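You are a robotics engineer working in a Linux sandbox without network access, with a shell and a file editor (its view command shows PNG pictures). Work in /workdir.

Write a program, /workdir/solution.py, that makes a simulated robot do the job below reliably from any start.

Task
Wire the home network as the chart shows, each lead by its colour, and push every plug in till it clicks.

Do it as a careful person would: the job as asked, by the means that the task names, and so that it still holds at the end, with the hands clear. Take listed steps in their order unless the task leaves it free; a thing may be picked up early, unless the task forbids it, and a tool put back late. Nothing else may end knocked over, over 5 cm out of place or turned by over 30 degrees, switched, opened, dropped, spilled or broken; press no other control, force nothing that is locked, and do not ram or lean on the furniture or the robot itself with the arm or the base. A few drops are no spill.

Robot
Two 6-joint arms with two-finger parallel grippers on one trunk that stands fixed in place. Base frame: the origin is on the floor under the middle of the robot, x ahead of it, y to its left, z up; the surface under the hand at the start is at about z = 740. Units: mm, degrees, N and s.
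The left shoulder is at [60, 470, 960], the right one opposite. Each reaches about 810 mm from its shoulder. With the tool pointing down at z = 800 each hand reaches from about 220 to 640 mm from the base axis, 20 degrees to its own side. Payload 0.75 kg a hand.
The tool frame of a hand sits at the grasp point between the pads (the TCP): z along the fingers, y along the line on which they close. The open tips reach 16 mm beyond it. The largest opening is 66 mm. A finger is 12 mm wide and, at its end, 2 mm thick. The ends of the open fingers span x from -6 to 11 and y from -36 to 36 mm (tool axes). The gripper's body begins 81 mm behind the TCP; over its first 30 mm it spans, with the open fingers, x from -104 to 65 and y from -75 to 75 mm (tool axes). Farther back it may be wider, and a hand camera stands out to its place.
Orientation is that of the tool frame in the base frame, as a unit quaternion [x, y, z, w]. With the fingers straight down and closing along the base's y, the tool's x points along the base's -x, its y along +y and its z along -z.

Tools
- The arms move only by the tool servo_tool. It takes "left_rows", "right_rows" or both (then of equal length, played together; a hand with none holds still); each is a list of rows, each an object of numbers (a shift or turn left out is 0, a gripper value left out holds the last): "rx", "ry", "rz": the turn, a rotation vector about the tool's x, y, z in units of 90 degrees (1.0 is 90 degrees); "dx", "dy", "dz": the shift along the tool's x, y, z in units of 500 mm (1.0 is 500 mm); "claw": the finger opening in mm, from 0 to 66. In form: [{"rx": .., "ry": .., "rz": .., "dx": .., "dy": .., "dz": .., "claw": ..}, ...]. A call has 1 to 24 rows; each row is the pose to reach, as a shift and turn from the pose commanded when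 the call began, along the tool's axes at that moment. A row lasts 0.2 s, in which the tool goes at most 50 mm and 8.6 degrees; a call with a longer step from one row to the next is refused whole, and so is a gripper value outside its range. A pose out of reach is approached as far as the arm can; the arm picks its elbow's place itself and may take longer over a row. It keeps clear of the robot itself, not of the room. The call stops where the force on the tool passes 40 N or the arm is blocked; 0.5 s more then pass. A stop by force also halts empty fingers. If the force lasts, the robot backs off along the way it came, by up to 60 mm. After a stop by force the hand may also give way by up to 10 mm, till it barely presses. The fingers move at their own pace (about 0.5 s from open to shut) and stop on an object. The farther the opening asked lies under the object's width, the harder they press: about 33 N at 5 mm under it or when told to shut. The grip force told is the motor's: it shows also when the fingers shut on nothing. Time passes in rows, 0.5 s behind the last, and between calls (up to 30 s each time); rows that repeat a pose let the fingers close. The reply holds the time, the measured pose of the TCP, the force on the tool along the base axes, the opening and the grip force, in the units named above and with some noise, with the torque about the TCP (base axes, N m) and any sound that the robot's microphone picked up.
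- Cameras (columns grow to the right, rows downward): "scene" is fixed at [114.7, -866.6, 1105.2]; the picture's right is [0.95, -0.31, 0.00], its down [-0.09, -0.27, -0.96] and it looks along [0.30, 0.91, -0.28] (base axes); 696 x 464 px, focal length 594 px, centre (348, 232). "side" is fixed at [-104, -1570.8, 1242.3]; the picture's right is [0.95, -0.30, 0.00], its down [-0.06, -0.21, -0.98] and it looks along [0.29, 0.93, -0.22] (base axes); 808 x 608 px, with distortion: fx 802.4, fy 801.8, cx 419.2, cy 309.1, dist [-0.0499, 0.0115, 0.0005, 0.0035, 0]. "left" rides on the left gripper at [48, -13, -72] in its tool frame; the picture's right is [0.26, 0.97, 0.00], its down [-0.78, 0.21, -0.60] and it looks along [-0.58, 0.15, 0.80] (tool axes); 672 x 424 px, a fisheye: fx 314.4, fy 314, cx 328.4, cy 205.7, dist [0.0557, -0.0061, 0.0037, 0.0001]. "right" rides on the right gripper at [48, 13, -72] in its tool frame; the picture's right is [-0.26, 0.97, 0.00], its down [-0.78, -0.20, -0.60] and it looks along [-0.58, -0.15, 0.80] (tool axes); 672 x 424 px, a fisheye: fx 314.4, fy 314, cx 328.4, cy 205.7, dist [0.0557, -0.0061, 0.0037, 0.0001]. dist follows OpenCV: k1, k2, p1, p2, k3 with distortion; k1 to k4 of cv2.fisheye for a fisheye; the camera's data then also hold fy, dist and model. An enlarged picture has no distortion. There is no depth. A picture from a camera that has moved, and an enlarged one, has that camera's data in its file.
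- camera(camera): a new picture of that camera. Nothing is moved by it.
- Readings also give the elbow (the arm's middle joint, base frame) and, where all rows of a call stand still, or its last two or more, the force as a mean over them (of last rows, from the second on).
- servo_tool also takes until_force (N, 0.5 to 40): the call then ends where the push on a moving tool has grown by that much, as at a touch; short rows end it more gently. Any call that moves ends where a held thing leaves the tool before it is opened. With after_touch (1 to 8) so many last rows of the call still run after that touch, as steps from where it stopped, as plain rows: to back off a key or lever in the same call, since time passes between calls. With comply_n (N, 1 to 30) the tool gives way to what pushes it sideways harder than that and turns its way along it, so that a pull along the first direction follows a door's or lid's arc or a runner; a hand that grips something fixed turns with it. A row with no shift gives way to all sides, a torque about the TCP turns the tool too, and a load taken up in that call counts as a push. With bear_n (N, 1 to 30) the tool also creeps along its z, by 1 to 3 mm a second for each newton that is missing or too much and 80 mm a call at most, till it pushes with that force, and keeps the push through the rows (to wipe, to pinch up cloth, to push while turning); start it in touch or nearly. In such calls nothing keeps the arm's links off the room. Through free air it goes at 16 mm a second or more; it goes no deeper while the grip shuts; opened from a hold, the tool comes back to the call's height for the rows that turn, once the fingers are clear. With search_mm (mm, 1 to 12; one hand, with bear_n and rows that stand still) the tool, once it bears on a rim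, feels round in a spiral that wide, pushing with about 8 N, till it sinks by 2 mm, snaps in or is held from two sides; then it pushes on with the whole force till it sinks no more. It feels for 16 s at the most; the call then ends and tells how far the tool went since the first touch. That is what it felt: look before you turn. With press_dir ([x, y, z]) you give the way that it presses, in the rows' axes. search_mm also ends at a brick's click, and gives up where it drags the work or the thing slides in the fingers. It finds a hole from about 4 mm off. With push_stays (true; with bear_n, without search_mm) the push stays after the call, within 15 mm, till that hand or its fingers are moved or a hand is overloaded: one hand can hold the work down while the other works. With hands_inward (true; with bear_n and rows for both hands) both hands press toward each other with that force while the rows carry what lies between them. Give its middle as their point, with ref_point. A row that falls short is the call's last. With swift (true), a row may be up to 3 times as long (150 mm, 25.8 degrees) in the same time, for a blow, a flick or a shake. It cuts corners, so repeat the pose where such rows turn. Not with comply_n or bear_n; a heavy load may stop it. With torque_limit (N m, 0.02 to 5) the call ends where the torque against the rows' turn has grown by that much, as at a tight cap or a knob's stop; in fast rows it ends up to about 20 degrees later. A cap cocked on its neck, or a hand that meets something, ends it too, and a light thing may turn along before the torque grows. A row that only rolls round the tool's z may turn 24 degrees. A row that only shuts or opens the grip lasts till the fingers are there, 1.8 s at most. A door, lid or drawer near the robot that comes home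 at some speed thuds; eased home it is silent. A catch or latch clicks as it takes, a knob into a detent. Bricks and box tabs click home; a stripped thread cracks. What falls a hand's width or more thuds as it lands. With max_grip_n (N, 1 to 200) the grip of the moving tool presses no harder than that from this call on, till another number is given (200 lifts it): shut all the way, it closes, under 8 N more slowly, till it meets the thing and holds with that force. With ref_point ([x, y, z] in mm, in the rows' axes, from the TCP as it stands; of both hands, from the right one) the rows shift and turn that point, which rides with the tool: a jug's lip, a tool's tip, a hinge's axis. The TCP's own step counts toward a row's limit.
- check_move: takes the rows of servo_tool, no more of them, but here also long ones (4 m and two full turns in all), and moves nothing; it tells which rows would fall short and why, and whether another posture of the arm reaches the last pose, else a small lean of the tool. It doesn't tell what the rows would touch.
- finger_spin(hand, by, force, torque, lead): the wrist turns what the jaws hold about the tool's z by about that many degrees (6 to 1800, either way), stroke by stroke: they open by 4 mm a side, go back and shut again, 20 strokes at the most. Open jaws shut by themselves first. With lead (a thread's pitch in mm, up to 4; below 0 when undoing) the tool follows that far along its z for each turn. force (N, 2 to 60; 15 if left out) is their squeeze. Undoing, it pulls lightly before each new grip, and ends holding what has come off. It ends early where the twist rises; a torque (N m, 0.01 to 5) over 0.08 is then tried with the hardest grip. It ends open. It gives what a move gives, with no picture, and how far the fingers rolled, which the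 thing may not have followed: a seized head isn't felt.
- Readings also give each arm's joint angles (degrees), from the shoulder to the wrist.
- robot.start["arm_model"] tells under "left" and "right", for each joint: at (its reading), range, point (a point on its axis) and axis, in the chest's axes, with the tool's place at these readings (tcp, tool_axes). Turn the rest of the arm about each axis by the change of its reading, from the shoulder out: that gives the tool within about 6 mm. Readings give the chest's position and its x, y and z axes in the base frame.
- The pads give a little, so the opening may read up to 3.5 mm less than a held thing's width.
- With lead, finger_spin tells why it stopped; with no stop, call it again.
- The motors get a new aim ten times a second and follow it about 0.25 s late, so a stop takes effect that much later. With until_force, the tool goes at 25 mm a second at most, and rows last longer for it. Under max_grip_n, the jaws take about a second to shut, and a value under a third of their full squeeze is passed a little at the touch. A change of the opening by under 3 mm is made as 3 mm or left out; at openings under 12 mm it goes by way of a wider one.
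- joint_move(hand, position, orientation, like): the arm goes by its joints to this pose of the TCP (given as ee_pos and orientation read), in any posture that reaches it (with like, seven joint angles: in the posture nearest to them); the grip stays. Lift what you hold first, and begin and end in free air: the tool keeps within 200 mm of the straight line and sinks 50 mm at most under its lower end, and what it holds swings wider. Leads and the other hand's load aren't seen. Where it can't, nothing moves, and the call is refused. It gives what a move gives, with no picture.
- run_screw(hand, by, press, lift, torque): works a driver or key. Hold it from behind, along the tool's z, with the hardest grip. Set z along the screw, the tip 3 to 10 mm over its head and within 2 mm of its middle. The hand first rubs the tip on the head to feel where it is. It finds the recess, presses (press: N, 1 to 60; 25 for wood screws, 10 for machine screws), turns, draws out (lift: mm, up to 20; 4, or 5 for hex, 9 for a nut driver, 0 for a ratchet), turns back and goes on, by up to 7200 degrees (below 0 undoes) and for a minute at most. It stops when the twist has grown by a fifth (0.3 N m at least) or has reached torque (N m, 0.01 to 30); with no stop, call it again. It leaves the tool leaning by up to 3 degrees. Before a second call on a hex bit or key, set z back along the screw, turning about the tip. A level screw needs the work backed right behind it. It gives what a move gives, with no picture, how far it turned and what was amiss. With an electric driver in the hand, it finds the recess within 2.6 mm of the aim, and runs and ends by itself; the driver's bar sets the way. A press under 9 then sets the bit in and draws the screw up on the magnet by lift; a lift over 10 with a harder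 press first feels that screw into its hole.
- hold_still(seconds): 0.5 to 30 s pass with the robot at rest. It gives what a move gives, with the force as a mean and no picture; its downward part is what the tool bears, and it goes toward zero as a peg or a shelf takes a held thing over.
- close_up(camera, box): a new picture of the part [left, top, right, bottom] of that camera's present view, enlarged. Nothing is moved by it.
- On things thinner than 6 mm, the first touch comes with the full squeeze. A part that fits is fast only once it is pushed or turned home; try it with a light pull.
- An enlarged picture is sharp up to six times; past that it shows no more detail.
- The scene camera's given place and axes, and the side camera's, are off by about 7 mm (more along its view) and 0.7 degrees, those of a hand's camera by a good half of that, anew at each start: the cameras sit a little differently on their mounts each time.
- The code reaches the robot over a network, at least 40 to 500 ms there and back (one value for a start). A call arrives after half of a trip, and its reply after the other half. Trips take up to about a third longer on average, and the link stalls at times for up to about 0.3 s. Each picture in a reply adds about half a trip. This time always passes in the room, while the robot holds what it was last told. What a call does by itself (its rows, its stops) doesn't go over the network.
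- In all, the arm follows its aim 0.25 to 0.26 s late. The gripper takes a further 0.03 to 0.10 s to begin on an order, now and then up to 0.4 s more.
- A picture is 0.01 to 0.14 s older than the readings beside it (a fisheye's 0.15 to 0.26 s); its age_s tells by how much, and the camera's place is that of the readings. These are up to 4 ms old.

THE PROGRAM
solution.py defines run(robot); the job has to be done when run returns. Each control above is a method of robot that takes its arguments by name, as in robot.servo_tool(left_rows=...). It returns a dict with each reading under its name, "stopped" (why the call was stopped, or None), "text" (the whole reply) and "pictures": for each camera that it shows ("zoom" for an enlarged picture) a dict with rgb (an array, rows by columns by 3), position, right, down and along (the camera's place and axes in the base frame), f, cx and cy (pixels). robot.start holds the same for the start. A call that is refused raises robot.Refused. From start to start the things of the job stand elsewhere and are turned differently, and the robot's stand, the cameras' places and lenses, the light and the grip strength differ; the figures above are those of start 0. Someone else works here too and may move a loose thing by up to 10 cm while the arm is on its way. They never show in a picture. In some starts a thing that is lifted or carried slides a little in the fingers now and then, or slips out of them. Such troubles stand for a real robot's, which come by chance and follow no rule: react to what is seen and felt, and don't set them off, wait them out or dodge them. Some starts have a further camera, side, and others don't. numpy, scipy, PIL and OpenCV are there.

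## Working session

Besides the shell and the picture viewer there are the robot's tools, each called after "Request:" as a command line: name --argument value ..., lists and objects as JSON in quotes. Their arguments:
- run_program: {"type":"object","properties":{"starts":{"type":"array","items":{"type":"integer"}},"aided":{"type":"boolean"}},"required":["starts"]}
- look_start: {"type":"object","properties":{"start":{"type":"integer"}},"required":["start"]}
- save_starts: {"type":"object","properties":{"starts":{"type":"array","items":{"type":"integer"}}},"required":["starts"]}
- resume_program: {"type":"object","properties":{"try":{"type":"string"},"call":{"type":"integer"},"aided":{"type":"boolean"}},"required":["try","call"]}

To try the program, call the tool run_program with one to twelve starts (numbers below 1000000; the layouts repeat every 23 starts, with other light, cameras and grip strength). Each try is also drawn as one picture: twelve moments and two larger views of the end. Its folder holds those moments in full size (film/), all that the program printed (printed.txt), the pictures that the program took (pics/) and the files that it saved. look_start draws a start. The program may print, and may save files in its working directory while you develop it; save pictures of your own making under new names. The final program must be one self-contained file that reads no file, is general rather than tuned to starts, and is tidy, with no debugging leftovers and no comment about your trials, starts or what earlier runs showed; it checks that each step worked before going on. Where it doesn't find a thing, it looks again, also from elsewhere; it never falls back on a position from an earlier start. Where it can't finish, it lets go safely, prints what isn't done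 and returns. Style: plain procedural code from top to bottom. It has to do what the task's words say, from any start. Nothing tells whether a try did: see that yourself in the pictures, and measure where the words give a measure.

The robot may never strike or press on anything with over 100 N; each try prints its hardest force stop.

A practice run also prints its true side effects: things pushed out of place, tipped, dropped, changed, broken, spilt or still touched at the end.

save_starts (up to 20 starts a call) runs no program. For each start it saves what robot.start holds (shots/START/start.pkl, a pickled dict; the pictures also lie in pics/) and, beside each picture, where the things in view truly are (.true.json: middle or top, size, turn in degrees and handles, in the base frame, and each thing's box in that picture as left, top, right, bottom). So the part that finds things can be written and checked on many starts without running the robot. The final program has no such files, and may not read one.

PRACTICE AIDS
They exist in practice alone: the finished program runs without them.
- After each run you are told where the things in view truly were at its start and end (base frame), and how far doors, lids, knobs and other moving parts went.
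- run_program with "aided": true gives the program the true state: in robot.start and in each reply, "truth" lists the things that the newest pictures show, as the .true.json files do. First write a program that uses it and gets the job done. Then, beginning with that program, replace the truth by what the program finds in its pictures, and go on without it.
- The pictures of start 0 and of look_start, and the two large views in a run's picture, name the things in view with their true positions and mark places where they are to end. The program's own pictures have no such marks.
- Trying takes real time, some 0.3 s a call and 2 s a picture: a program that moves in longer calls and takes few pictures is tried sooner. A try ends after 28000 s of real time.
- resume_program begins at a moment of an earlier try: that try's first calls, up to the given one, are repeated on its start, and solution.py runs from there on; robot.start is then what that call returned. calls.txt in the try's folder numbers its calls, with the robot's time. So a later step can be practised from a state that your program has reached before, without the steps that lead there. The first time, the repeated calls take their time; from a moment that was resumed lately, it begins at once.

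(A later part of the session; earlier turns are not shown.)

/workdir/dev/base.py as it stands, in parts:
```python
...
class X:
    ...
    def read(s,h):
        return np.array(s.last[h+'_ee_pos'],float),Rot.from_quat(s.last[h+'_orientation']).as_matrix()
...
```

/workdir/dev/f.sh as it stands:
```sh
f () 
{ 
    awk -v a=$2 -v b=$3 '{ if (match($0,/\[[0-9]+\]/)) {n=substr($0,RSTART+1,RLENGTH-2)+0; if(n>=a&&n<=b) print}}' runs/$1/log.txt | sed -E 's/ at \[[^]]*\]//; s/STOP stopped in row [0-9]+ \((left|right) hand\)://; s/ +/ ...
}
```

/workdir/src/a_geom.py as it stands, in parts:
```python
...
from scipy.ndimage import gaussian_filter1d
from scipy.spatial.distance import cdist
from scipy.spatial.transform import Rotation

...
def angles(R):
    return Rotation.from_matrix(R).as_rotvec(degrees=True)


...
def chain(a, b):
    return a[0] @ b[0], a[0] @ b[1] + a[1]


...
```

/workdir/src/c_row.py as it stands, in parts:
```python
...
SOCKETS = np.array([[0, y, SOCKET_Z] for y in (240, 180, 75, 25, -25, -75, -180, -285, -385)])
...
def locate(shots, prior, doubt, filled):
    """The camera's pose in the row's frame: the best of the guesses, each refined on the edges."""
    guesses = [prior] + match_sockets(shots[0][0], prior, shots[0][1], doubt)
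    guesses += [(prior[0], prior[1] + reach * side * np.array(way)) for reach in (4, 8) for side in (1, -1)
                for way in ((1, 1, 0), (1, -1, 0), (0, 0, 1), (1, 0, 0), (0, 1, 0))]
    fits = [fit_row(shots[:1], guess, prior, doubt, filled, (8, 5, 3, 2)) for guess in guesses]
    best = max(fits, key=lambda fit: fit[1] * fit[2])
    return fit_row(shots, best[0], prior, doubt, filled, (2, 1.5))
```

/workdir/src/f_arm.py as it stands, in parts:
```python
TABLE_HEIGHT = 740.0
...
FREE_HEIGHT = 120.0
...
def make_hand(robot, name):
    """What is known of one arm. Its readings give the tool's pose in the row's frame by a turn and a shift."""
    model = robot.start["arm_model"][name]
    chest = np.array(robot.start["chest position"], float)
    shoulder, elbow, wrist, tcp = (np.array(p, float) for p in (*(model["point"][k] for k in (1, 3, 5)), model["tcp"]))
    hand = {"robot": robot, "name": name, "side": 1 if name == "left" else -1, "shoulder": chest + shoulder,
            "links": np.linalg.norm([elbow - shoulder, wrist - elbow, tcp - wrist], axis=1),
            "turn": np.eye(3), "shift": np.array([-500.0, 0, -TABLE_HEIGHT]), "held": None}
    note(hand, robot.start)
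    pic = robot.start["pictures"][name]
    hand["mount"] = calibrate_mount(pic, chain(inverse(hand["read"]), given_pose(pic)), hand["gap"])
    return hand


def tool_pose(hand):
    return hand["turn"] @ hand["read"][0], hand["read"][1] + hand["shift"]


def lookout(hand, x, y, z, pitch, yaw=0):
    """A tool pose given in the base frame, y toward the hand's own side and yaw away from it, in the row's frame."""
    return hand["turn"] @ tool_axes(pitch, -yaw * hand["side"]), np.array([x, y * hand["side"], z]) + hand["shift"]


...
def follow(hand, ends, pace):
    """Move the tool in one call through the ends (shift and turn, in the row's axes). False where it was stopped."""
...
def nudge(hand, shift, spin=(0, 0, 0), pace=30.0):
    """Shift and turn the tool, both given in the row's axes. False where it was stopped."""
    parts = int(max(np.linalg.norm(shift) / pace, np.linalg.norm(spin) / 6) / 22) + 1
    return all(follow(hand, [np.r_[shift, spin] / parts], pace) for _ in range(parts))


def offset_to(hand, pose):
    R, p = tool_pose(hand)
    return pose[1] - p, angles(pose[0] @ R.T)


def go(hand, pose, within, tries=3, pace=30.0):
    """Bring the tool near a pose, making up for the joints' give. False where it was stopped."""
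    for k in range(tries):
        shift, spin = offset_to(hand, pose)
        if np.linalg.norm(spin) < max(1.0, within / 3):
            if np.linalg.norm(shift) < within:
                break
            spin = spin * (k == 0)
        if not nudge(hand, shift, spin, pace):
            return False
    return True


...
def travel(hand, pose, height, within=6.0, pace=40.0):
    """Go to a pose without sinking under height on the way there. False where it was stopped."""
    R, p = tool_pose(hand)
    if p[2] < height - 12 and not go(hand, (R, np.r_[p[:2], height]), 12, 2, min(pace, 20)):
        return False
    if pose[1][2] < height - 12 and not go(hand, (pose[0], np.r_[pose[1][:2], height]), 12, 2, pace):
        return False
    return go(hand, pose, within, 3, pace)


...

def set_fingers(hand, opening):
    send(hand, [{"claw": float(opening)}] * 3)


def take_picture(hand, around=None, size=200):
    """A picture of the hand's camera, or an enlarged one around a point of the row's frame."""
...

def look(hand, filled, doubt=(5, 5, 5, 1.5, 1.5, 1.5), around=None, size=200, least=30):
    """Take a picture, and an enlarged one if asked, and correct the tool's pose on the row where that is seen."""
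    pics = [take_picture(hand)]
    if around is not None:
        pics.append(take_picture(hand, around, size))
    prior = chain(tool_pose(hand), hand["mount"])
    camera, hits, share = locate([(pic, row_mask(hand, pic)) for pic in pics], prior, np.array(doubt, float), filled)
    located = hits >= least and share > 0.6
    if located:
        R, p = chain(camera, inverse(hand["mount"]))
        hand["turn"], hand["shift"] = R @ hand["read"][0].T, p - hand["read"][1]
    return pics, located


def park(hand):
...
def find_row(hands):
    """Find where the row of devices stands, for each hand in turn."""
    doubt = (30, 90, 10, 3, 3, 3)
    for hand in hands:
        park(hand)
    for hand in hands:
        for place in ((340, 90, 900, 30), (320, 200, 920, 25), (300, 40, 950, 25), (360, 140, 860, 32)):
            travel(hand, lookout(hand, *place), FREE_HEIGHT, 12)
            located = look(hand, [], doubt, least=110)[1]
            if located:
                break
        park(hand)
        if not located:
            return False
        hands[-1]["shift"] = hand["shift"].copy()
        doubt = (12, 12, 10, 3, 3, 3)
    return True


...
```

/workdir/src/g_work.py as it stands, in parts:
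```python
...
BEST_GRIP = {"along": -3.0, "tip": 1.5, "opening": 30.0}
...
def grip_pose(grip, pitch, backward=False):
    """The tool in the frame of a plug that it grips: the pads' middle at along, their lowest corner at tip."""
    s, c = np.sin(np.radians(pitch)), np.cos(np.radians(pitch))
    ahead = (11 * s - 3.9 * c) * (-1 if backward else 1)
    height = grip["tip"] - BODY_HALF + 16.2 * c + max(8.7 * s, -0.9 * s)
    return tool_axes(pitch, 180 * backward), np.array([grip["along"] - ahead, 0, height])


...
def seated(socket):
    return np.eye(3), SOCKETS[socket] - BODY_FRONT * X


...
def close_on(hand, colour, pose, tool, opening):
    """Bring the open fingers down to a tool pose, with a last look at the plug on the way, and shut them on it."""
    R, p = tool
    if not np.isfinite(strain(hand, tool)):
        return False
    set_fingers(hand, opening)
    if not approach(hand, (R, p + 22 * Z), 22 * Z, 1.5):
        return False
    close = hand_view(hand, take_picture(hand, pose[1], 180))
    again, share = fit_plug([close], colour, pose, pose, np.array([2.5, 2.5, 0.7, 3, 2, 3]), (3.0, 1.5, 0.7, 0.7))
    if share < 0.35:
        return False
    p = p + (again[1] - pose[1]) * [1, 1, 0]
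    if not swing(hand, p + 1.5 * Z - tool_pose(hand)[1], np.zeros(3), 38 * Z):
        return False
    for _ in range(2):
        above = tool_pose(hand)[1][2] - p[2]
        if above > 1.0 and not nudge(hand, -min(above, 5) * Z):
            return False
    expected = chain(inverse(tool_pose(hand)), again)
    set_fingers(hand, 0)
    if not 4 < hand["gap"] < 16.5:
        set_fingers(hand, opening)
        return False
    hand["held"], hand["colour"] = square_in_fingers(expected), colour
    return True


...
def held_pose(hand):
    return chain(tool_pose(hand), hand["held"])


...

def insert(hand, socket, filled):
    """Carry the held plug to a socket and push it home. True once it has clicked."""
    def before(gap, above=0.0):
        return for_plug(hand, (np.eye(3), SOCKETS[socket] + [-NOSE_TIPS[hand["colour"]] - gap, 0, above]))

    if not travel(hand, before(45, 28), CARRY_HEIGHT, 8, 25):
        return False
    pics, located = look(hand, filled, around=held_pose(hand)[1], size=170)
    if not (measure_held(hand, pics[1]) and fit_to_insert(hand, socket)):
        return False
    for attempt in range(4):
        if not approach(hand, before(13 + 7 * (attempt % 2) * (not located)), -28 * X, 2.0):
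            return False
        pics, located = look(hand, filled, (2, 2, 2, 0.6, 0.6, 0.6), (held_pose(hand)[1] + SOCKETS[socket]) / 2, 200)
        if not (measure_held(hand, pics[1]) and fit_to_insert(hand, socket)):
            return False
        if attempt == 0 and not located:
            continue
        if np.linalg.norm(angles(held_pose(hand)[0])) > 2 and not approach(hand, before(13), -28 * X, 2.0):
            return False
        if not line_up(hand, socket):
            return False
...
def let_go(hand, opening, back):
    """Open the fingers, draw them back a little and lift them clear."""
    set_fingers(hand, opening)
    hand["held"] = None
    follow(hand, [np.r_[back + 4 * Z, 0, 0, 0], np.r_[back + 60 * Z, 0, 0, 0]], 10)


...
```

```bash
cd /workdir && source dev/f.sh; grep -l "^ *\[630\] \. r d \[ *1.8" runs/016*/log.txt; grep -l "^\[958\] \. l d \[-89.9" runs/016*/log.txt; python3 dev/sum.py 016; R=$(basename $(dirname $(grep -l "^ *\[630\] \. r d \[ *1.8" runs/016*/log.txt))); f $R 612 640 170;  R=$(basename $(dirname $(grep -l "^\[958\] \. l d \[-89.9" runs/016*/log.txt))); f $R 942 964 170
```

```text
runs/016_start11/log.txt
runs/016_start19/log.txt
016_start1: bB(-85,-100) bA! rA! wB! yB(-85,280) yA(-60,200) yA(-110,220) bB(-110,-20) rB! gB(-85,140) bB(-60,0) bB![2.5] rim gA(-110,-80) gB(-110,60) gA(-160,-180)<T3.5>[1.5] gB! yA! yB! gA! | calls 935 cpu 363
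016_start11: rA(-60,-340) gA(-85,-160) gB(-60,-40) wB![1.3] gA! gB(-85,-160) yB! rB(-85,-220) bA(-85,-380) STOP@385 yA! gB(-110,-100) gB! rim rB![1.5] rA(-160,-260)[2.4] CORD@623 STOP@631 bB(-60,-120)[1.5] bA! rim bB! rim rA![3.1] rim rim rim INS@878 rA![2.1] UNFIT@918 INS@918 rA![3.1] | calls 1009 cpu 386
016_start19: bB(-60,-160) gB(-85,200) yB! rB(-135,-120) gA(-60,140) yA! wB! UNFIT@299 INS@299 rB! bA(-85,-240) wB![1.2] bA(-60,-360) bB(-160,-100)[1.3] bA! rA! rim rim UNFIT@661 INS@661 rA(-60,-280) rA! bB(-160,-100)[1.2] gA(-85,-40) gA(-135,-40) gA(-85,-40) gB(-160,200)[5.2] CORD@950 STOP@958 gA(-135,-20)[1.6] gA(-160,20)[2.3] bB(-160,-100)[1.5] bB(-160,-120)[1.8] bB(-160,-140)[2.1] gA(-110,-60)[2.1] bB(-85,-20)<T6.5>[2.1] bB! gA(-160,20)<T3.0>[3.1] gB(-60,280)[2.6] gB(-85,120)[2.3] gA(-110,-80)[3.2] gB![2.3] gA![3.4] STOP@1520 INS@1520 gA![1.2] rim rim rim INS@1615 gA![2.1] | calls 1709 cpu 627
016_start20: wB! rim bB(-60,-220) yB! rB! bA(-60,-280)[1.8] gB(-85,280) gA(-85,120) gA(-110,-20) yA! gB(-160,40)[1.7] bB(-60,20) bB(-60,-20) gA(-160,-260)[1.7] bB(-85,20) rA! bA! gB! gA! bB![3.0] rim | calls 868 cpu 379
016_start8: wB! gB(-85,60) yA(-85,-260) rB! rim bA(-160,-280) yA(-60,-300) CLOSE[] gA(-160,20)[2.4] yA(-85,-120)[1.2] yB! yA![1.5] UNFIT@482 INS@482 bB(-60,-220) rA! bB(-135,-100) STOP@611 PUT@611 bB(-135,-100)[1.7] bB(-160,-120)[5.0] gA(-160,-100) bA(-110,-400)[1.5] gB! rim yA![2.2] gA(-160,-80)[1.9] gA![1.5] bB(-160,-260)[8.0] bA(-135,-340) bA(-160,-320)[1.5] bA(-160,-300)[1.7] bB(-160,-40)[5.8] bA! rim rim rim UNFIT@1295 INS@1295 bB(-85,20)<T7.0>[5.1] GRIP@1325 bA(-160,-260)[3.0] bB(-160,-40)[11.1] STOP@1398 PUT@1398 EMPTY@1434 bA![2.0] rim rim rim rim INS@1505 bA![2.1] rim rim rim rim INS@1601 gB(-135,-120)[2.4] gB(-160,-180)[4.6] GRIP@1674 bB(-110,0)[7.8]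 GRIP@1709 gB(-160,-180)[5.9] GRIP@1736 bB(-110,0)[8.6] GRIP@1771 bB(-110,0)[9.9] GRIP@1804 | calls 1806 cpu 730
016_start9: yB! wB! rB! yA! rim bB(-60,-120) rA(-60,-240) bB(-160,20) rA! gA(-60,-220) gB![1.6] rim rim rim gA(-160,-160) bA(-160,-320) STOP@625 STOP@635 gA! bB(-160,-40)[2.8] bA! bB(-160,0)[2.9] bB(-135,0)[3.9] bB(-160,0)[3.6] STOP@956 PUT@956 bB(-160,0)[8.0] bB(-160,0)[3.5] bB(-160,0)[3.6] bB(-160,0)[3.9] CLOSE[] bB(-160,0)<T6.5>[9.1] CORD@1241 bB(-110,0)[8.9] CORD@1285 bB(-110,0)<T6.5>[9.5] GRIP@1320 bB(-110,0)[10.5] GRIP@1351 bB(-110,0)<T6.5>[11.6] GRIP@1379 bB(-110,0)<T6.5>[12.5] CORD@1418 bB(-110,0)[13.3] CORD@1463 STOP@1465 PUT@1465 bB(-110,0)[13.7] HOVER@1495 bB(-110,0)[15.1] HOVER@1517 bB(-110,0)[15.9] HOVER@1538 bB(-110,0)[16.9] CORD@1576 STOP@1578 PUT@1578 | calls 1593 cpu 573
 [612] look pic 167 right True (114, 0.88) [-524.8 -136.6 -740. ] [ 1.1 0.7 -2.3]
 [612] < hover_over red@[ -57.4 -277.1 7.3] h-33
 [612] grip [2.50,[-6.0, 1.5, 30.0]]
 [613] . r d [0. 0. 0.] F [-1.3 -1.4 -0.3] gap 29.7 
 [614] . r d [ 11.2 -11.8 -33.1] F [-2. -2. 2.3] gap 29.7 
 [615] . r d [ 1.2 -0.1 1.1] F [ 0.1 -0.8 1.2] gap 29.7 
 [616] . r d [-0.7 -1.7 -1. ] F [1.7 0.5 1.2] gap 29.7 
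 [617] . r d [-1.6 -1.3 -2.1] F [-0.3 -0.3 1.7] gap 29.7 
 [619] . r d [ 0.3 0.3 -19.8] F [-0.8 0.3 1.5] gap 29.7 
 [620] . r d [-0. -0. -1.6] F [-1.1 -1.3 1.7] gap 29.7 
 [621] . r d [0. 0. 0.] F [-1. 0. 3.6] gap 13.7 
 [621] < close_on True
 [622] . r d [-20.4 14.3 36. ] nose [ -61. -283. 26.1] [ -1.3 0.2 -33. ] F [ 1.4 1.5 -2.1] gap 13.7 
 [622] < pick_up True
 [623] held True <[ -81.3 -269.9 26.2] [ -1.7 -0.9 -33.4]> TRUE [ -81. -270. 26.] h-34.0 t90
 [623] < carries_cord True
 [623] > put_down right <[ -60. -316.7 7.5] [ 0. 0. -31.5]> 38.11
 [624] . r d [ 24.1 -46.3 5.3] nose [ -43.8 -317.5 34.4] [ 0.3 0.4 -30. ] F [ 2.9 6.2 -3.8] gap 14.0 
 [625] . r d [ 4.6 -10.9 -1.2] nose [ -40.7 -324.2 35. ] [ 0.6 0.4 -29.7] F [ 1.3 6.1 -2.8] gap 14.0 
 [626] . r d [ 2. -4. -26.7] nose [ -35.3 -328.9 22.4] [ 1.1 -0.6 -31.8] F [-3.3 1.8 2.9] gap 13.7 
 [627] . r d [ -4.2 -0.5 -13.7] nose [ -36.6 -329.4 11.8] [ 0.3 -0.5 -31.4] F [-2.4 2.8 3.9] gap 14.0 
 [628] . r d [-2.8 0.3 -3.1] nose [ -36.1 -328.7 10.3] [ 0.6 -0.7 -31.6] F [-1.3 3.7 5.1] gap 14.0 
 [629] . r d [0. 0. 0.] nose [ -39. -327.1 9.5] [ 0.5 -0.3 -31.6] F [-4.1 -2.8 0.7] gap 27.2 
 [630] . r d [ 1.8 1.9 59.9] F [ 5.4 9.2 -11.6] gap 29.4 
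 [630] < put_down True
[630] < move_plug False
[631] . r d [ 3.8 2.3 66.1] F [ 6.8 6.5 -9.8] gap 32.8 the force on the tool passed its limit at 40 N (the readings are from after the 
[632] . r d [0. 0. 0.] F [ 0.2 1.4 -0.6] gap 66.1 
 [633] . r d [ 0.9 1.7 51. ] F [ 0.9 0.6 -1.3] gap 66.1 
 [634] . r d [ -42.3 -207.2 130. ] F [2.1 2. 0.3] gap 66.1 
 [635] look pic 171 right False (36, 0.82) [-524.8 -136.6 -740. ] [ 1.1 0.7 -2.3]
 [636] . r d [ 1.1 141.3 -8.9] F [-1.6 -2.2 -1.9] gap 66.1 
 [637] look pic 172 right True (68, 0.76) [-525.2 -137.2 -737.6] [ 0.7 0.3 -2.4]
 [638] . r d [ -1.3 132.9 1.1] F [-1.3 -3.1 -0.7] gap 66.1 
 [639] look pic 173 right True (92, 0.89) [-525.5 -136.4 -738.5] [ 0.6 0.6 -2.1]
 [640] . r d [ 4.3 -270.9 -3.1] F [ 2.2 2.1 -0.4] gap 66.1 
 [942] . l d [ 17.7 20.2 -37. ] F [ 0.1 -0.5 1.1] gap 29.7 
 [943] . l d [3.2 2.4 0.2] F [-0.8 0.1 1.7] gap 29.7 
 [944] . l d [ 1.3 -0.9 0.9] F [-1.7 1.4 2.1] gap 29.7 
 [946] . l d [ 0.2 -0.3 -19.6] F [-1. 0.5 0.7] gap 29.7 
 [947] . l d [-0. -0. -1.3] F [-0.9 0.6 2.2] gap 29.7 
 [948] . l d [0. 0. 0.] F [-0.1 -0.3 4.7] gap 14.1 
 [948] < close_on True
 [949] . l d [ 0.7 -0.3 36. ] nose [-61.9 201. 29.4] [ 0.6 1.1 29.5] F [ 1.6 -1.5 -3.1] gap 13.8 
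 [949] < pick_up True
 [950] held True <[-82.2 189.5 28.5] [ 0.6 1.9 29.9]> TRUE [-82. 190. 31.] h31.0 t89
 [950] < carries_cord True
 [950] > put_down left <[-120. 221.6 7.5] [ 0. 0. 27.1]> 42.84
 [951] . l d [-36.8 34.1 3.6] nose [-96.6 229.6 37. ] [ 0.2 -0.3 27. ] F [ 2.7 -2.8 -2.9] gap 13.8 
 [952] . l d [ -1.5 2.3 -28.4] nose [-98.1 226.8 18.4] [-1.3 -0.7 26.6] F [ 0.8 -0.7 1. ] gap 13.8 
 [953] . l d [-0.5 5.4 -9.6] nose [-101. 233.1 8. ] [ 0.2 0.2 27.1] F [-1. -0.2 1.1] gap 13.8 
 [954] . l d [ 2.3 -0.5 0.5] nose [-100.8 234. 6.7] [ 0.1 0.4 27.2] F [-1.8 0.7 1.8] gap 13.8 
 [955] . l d [0. 0. 0.] nose [-100.7 234.7 6.7] [ 0.4 0.5 27.1] F [-1.1 1.2 1.3] gap 27.9 
 [956] . l d [ 0.2 -0.5 60. ] F [ 11.5 -5.9 -10.9] gap 29.4 
 [956] < put_down True
[956] < move_plug False
[957] . l d [ 0.6 -0.3 49.7] F [ 3.1 -2.1 -5.6] gap 28.5 
[958] . l d [-89.9 62.5 150.1] F [ 6.9 -3.3 -9.9] gap 30.6 the force on the tool passed its limit at 50 N (the readings are from after the 
[959] . l d [0. 0. 0.] F [-0.4 1.2 -0.9] gap 66.0 
 [960] look pic 253 right False (46, 0.79) [-519.3 -41.8 -741.3] [-3.7 -0.4 1. ]
 [961] . r d [ 13.7 141.9 2.5] F [-2.4 -2.6 -0.4] gap 65.7 
 [962] . r d [ -3.4 5.1 -14.5] F [0.4 0.1 1.3] gap 65.7 
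 [963] look pic 254 right True (95, 0.88) [-520.7 -40.5 -742.3] [-3.5 0.1 1.4]
 [964] . r d [-11.5 126.1 -7.7] F [-2.2 -4.5 -1.1] gap 65.7 
```

```bash
cd /workdir && cat dev/v_steps.py | head -40; python3 dev/v_steps.py 016_start19 0 12 3
```

```text
"""Top-down mosaics of the survey at each step."""
import sys,re; sys.path.insert(0,'/workdir/dev')
from tlib import *
run=glob.glob(f'/workdir/runs/{sys.argv[1]}')[0]; a,b=int(sys.argv[2]),int(sys.argv[3]); cols=int(sys.argv[4]) if len(sys.argv)>4 else 3
P=pickle.load(open(run+'/log.pkl','rb'))['pics']; idx=[]; ims=[]; lab=[]
G=np.stack(np.broadcast_arrays(np.arange(20,-340,-1.4)[:,None],np.arange(400,-480,-1.4)[None],5.),-1)
for l in open(run+'/log.txt'):
    m=re.search(r'look pic (\d+) \w+ (\w+)',l)
    if m and P[int(m[1])]['tool'][1][2]>170: idx.append((int(m[1]),m[2]=='True'))
    m=re.search(r'\[(\d+)\] plan (\S+).*\| over(.*)',l)
    if m:
        if a<=int(m[1])<=b:
            im=np.zeros(G.shape[:2]+(3,),np.uint8); best=np.full(G.shape[:2],1e9)
            for i,ok in idx[-6:]:
                p=P[i]; pic=pic_of(p); cam=chain(p['tool'],p['mount']); uv=project(pic,cam,G)
                seen=sample((~finger_mask(pic,p['mount'],p['gap'])).astype(np.uint8),uv,cv2.INTER_NEAREST,0)>0
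                d=np.where(seen,abs(G[...,1]-cam[1][1])+(0 if ok else 120),1e9); k=d<best; im[k]=sample(pic['rgb'],uv)[k][:,::-1]; best=np.minimum(best,d)
            ims.append(im); lab.append(f'{m[1]} {m[2]} {m[3]}')
        idx=[]
montage(ims,cols,'/workdir/viz/a.png',lab)Traceback (most recent call last):
  File "/workdir/dev/v_steps.py", line 20, in <module>
    montage(ims,cols,'/workdir/viz/a.png',lab)
    ~~~~~~~^^^^^^^^^^^^^^^^^^^^^^^^^^^^^^^^^^^
  File "/workdir/dev/mont.py", line 3, in montage
    h=max(i.shape[0] for i in ims); w=max(i.shape[1] for i in ims)
ValueError: max() iterable argument is empty
```

View /workdir/viz/a.png

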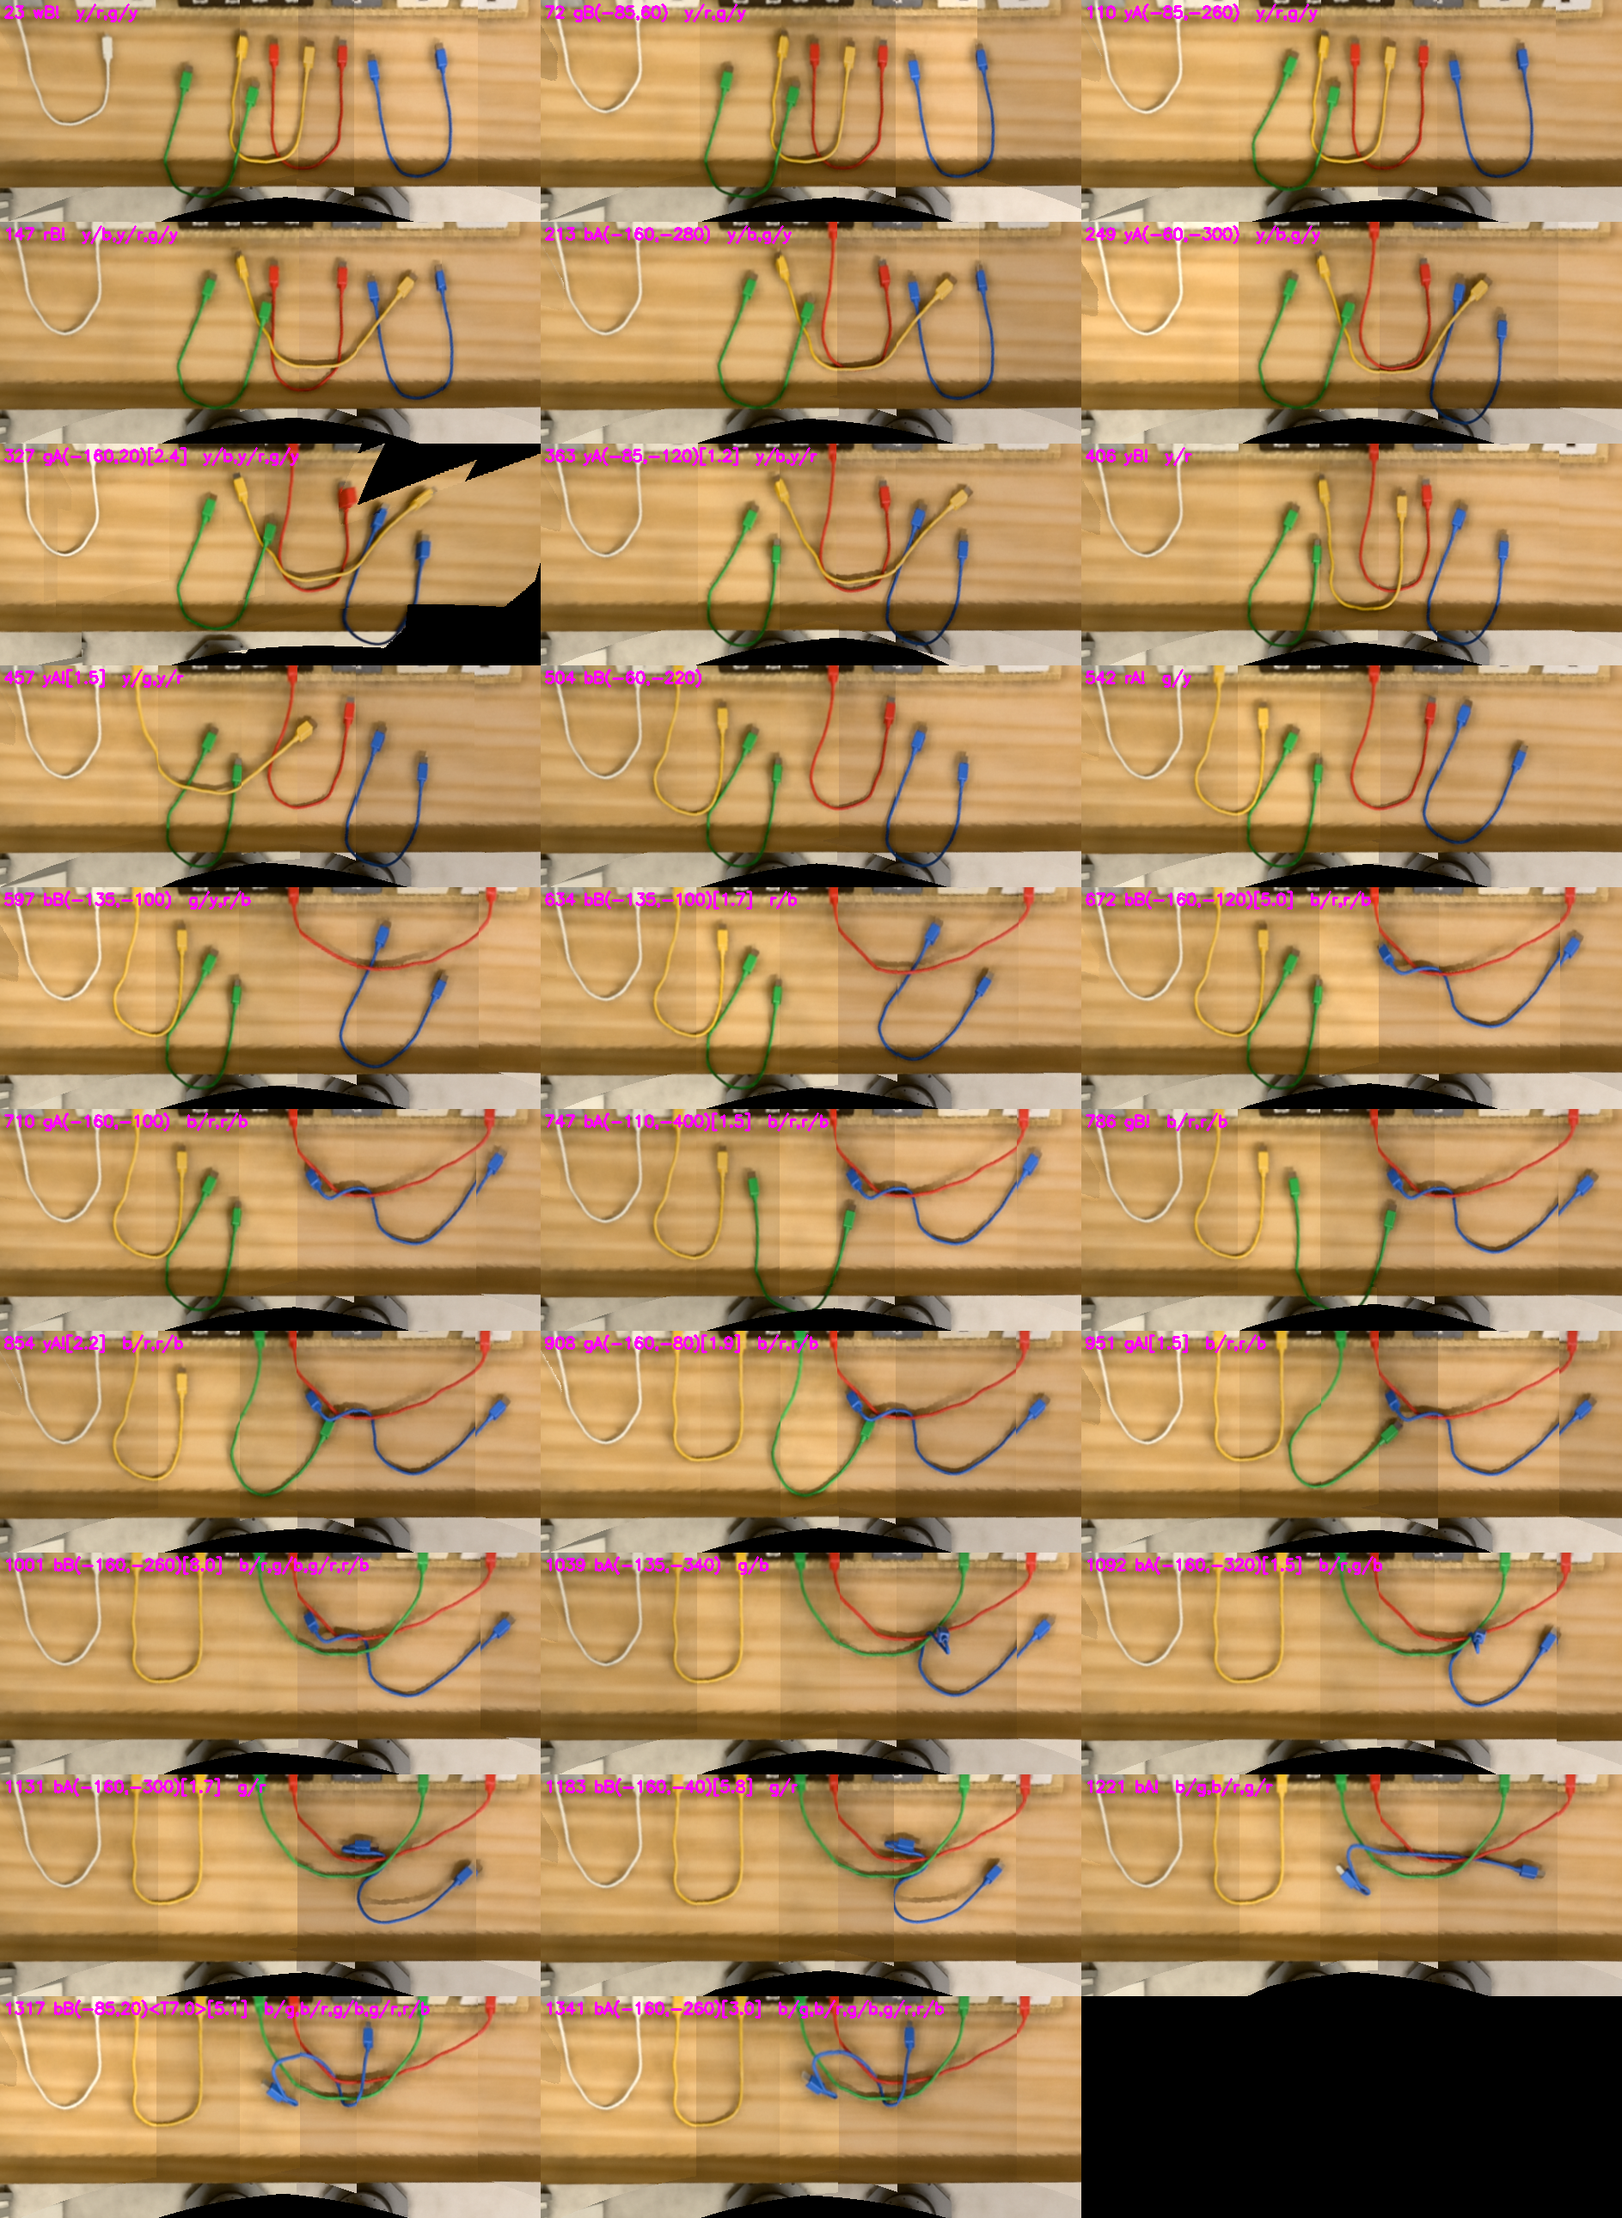

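```bash
cd /workdir && cp -r src /tmp/src_ctx5 && python3 - <<'EOF'
import re
def sub(path, old, new, count=1):
    s=open(path).read()
    assert s.count(old)>=1, (path, old[:60])
    open(path,'w').write(s.replace(old,new) if count==0 else s.replace(old,new,count))

sub('src/a_geom.py','from scipy.spatial.distance import cdist\n','')

sub('src/c_row.py','''    guesses += [(prior[0], prior[1] + reach * side * np.array(way)) for reach in (4, 8) for side in (1, -1)
                for way in ((1, 1, 0), (1, -1, 0), (0, 0, 1), (1, 0, 0), (0, 1, 0))]
''','''    guesses += [(prior[0], prior[1] + reach * doubt[2] * np.array(way)) for reach in (1, -1, 2, -2)
                for way in ((1, 1, 0), (1, -1, 0), (0, 0, 1), (1, 0, 0), (0, 1, 0))]
''')

f='src/f_arm.py'
sub(f,'''    """What is known of one arm. Its readings give the tool's pose in the row's frame by a turn and a shift."""''',
'''    """What is known of one arm. Its readings give the tool's pose in the row's frame by a turn and a shift.

    These change with the posture; fixes holds those that were seen, each with the tool's pose at the time.
    """''')
sub(f,'''-TABLE_HEIGHT]), "held": None}''','''-TABLE_HEIGHT]), "fixes": [], "held": None}''')
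sub(f,'''def lookout(hand''','''def unlike(a, b):
    """How far apart two poses are, a degree counting as 4 mm."""
    return np.linalg.norm(a[1] - b[1]) + 4 * np.linalg.norm(angles(a[0] @ b[0].T))


def recall(hand, pose):
    """Take up the fix that was seen nearest to a tool pose."""
    if hand["fixes"]:
        _, hand["turn"], hand["shift"] = min(hand["fixes"], key=lambda fix: unlike(fix[0], pose))


def bears(hand):
    return hand["force"][2] > 5


def lookout(hand''')
sub(f,'''    """Bring the tool near a pose, making up for the joints' give. False where it was stopped."""
    for k in range(tries):
        shift, spin = offset_to(hand, pose)
''','''    """Bring the tool near a pose, making up for the joints' give, or down till it bears. False where it was stopped."""
    for k in range(tries):
        shift, spin = offset_to(hand, pose)
        if bears(hand) and shift[2] < 1:
            break
''')
sub(f,'''min(pace, 20)):
        return False
''','''min(pace, 20)):
        return False
    recall(hand, pose)
''')
sub(f,'''def look(hand, filled, doubt=(5, 5, 5, 1.5, 1.5, 1.5), around=None, size=200, least=30):
    """Take a picture, and an enlarged one if asked, and correct the tool's pose on the row where that is seen."""
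    pics = [take_picture(hand)]
    if around is not None:
        pics.append(take_picture(hand, around, size))
    prior = chain(tool_pose(hand), hand["mount"])
''','''def look(hand, filled, around=None, size=200, least=30, doubt=None):
    """Take a picture, and an enlarged one if asked, and correct the tool's pose on the row where that is seen."""
    pics = [take_picture(hand)]
    if around is not None:
        pics.append(take_picture(hand, around, size))
    tool = tool_pose(hand)
    if doubt is None:
        known = min(unlike(fix[0], tool) for fix in hand["fixes"])
        doubt = min(1.2 + known / 70 + tool[1][2] / 130, 6) * np.repeat([1, 0.28], 3)
    prior = chain(tool, hand["mount"])
''')
sub(f,'''p - hand["read"][1]
    return pics, located''','''p - hand["read"][1]
        hand["fixes"] = [fix for fix in hand["fixes"] if unlike(fix[0], (R, p)) > 30]
        hand["fixes"].append(((R, p), hand["turn"], hand["shift"]))
    return pics, located''')
sub(f,'look(hand, [], doubt, least=110)','look(hand, [], least=110, doubt=doubt)')
sub(f,'''        hands[-1]["shift"] = hand["shift"].copy()''','''        hands[-1]["shift"] = hand["shift"]''')

g='src/g_work.py'
sub(g,'''        if above > 1.0 and not nudge(hand, -min(above, 5) * Z):
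            return False
''','''        if above > 1.0 and not bears(hand) and not nudge(hand, -min(above, 5) * Z):
            return False
    ease(hand)
''')
sub(f,'''def set_fingers(hand''','''def ease(hand):
    """Stop pressing on what lies under the tool."""
    if bears(hand):
        nudge(hand, hand["force"] * [0.1, 0.1, 0.2], pace=12)


def set_fingers(hand''')
sub(g,'''        pics, located = look(hand, filled, (2, 2, 2, 0.6, 0.6, 0.6), (held_pose(hand)[1] + SOCKETS[socket]) / 2, 200)''',
'''        pics, located = look(hand, filled, around=(held_pose(hand)[1] + SOCKETS[socket]) / 2)''')
sub(g,'''def insert(hand, socket, filled):''','''def scout(hand, socket, pitch, filled):
    """Take a fix in front of a socket while the open fingers still leave a wide view of the row."""
    R, p = chain(seated(socket), grip_pose(BEST_GRIP, pitch))
    for back, above in ((55, 25), (75, 45)):
        if travel(hand, (R, p + [-back, 0, above]), FREE_HEIGHT, 8) and look(hand, filled, around=SOCKETS[socket])[1]:
            break


def insert(hand, socket, filled):''')
sub(g,'''    """Open the fingers, draw them back a little and lift them clear."""
    set_fingers(hand, opening)
    hand["held"] = None
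    follow(hand, [np.r_[back + 4 * Z, 0, 0, 0], np.r_[back + 60 * Z, 0, 0, 0]], 10)
''','''    """Open the fingers, draw them back a little and lift them clear; open them wide where a cord clings to them."""
    ease(hand)
    set_fingers(hand, opening)
    hand["held"] = None
    follow(hand, [np.r_[back + 4 * Z, 0, 0, 0], np.r_[back + 60 * Z, 0, 0, 0]], 10)
    if hand["force"][2] < -5.5:
        nudge(hand, -30 * Z, pace=10)
        set_fingers(hand, 66)
        nudge(hand, 40 * Z, pace=10)
''')
EOF
grep -n "look(" src/*.py; sed -n '/def put_down/,/return True/p' src/g_work.py
```

```text
src/f_arm.py:197:def look(hand, filled, around=None, size=200, least=30, doubt=None):
src/f_arm.py:232:            located = look(hand, [], least=110, doubt=doubt)[1]
src/g_work.py:83:        wide, close = (hand_view(hand, pic) for pic in look(hand, filled, around=pose[1], size=150)[0])
src/g_work.py:233:        if travel(hand, (R, p + [-back, 0, above]), FREE_HEIGHT, 8) and look(hand, filled, around=SOCKETS[socket])[1]:
src/g_work.py:244:    pics, located = look(hand, filled, around=held_pose(hand)[1], size=170)
src/g_work.py:250:        pics, located = look(hand, filled, around=(held_pose(hand)[1] + SOCKETS[socket]) / 2)
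src/g_work.py:303:        pics, located = look(hand, filled, around=home[1], size=150)
src/i_run.py:17:                views.append(hand_view(hand, look(hand, filled, (6, 6, 6, 1.5, 1.5, 1.5), least=60)[0][0]))
def put_down(hand, spot, height):
    """Carry the held plug at a height to a pose on the table and leave it there. False where the way was barred."""
    R, p = for_plug(hand, spot)
    lowest = min((R @ [x, 0, 16.2])[2] for x in (-0.9, 8.7)) + p[2]
    p = p + Z * max(1.0, 2.0 - lowest)
    if not travel(hand, (R, p + 25 * Z), height, 6, 25):
        return False
    go(hand, (R, p), 2.0, 3, 10)
    let_go(hand, 28, np.zeros(3))
    return True
```

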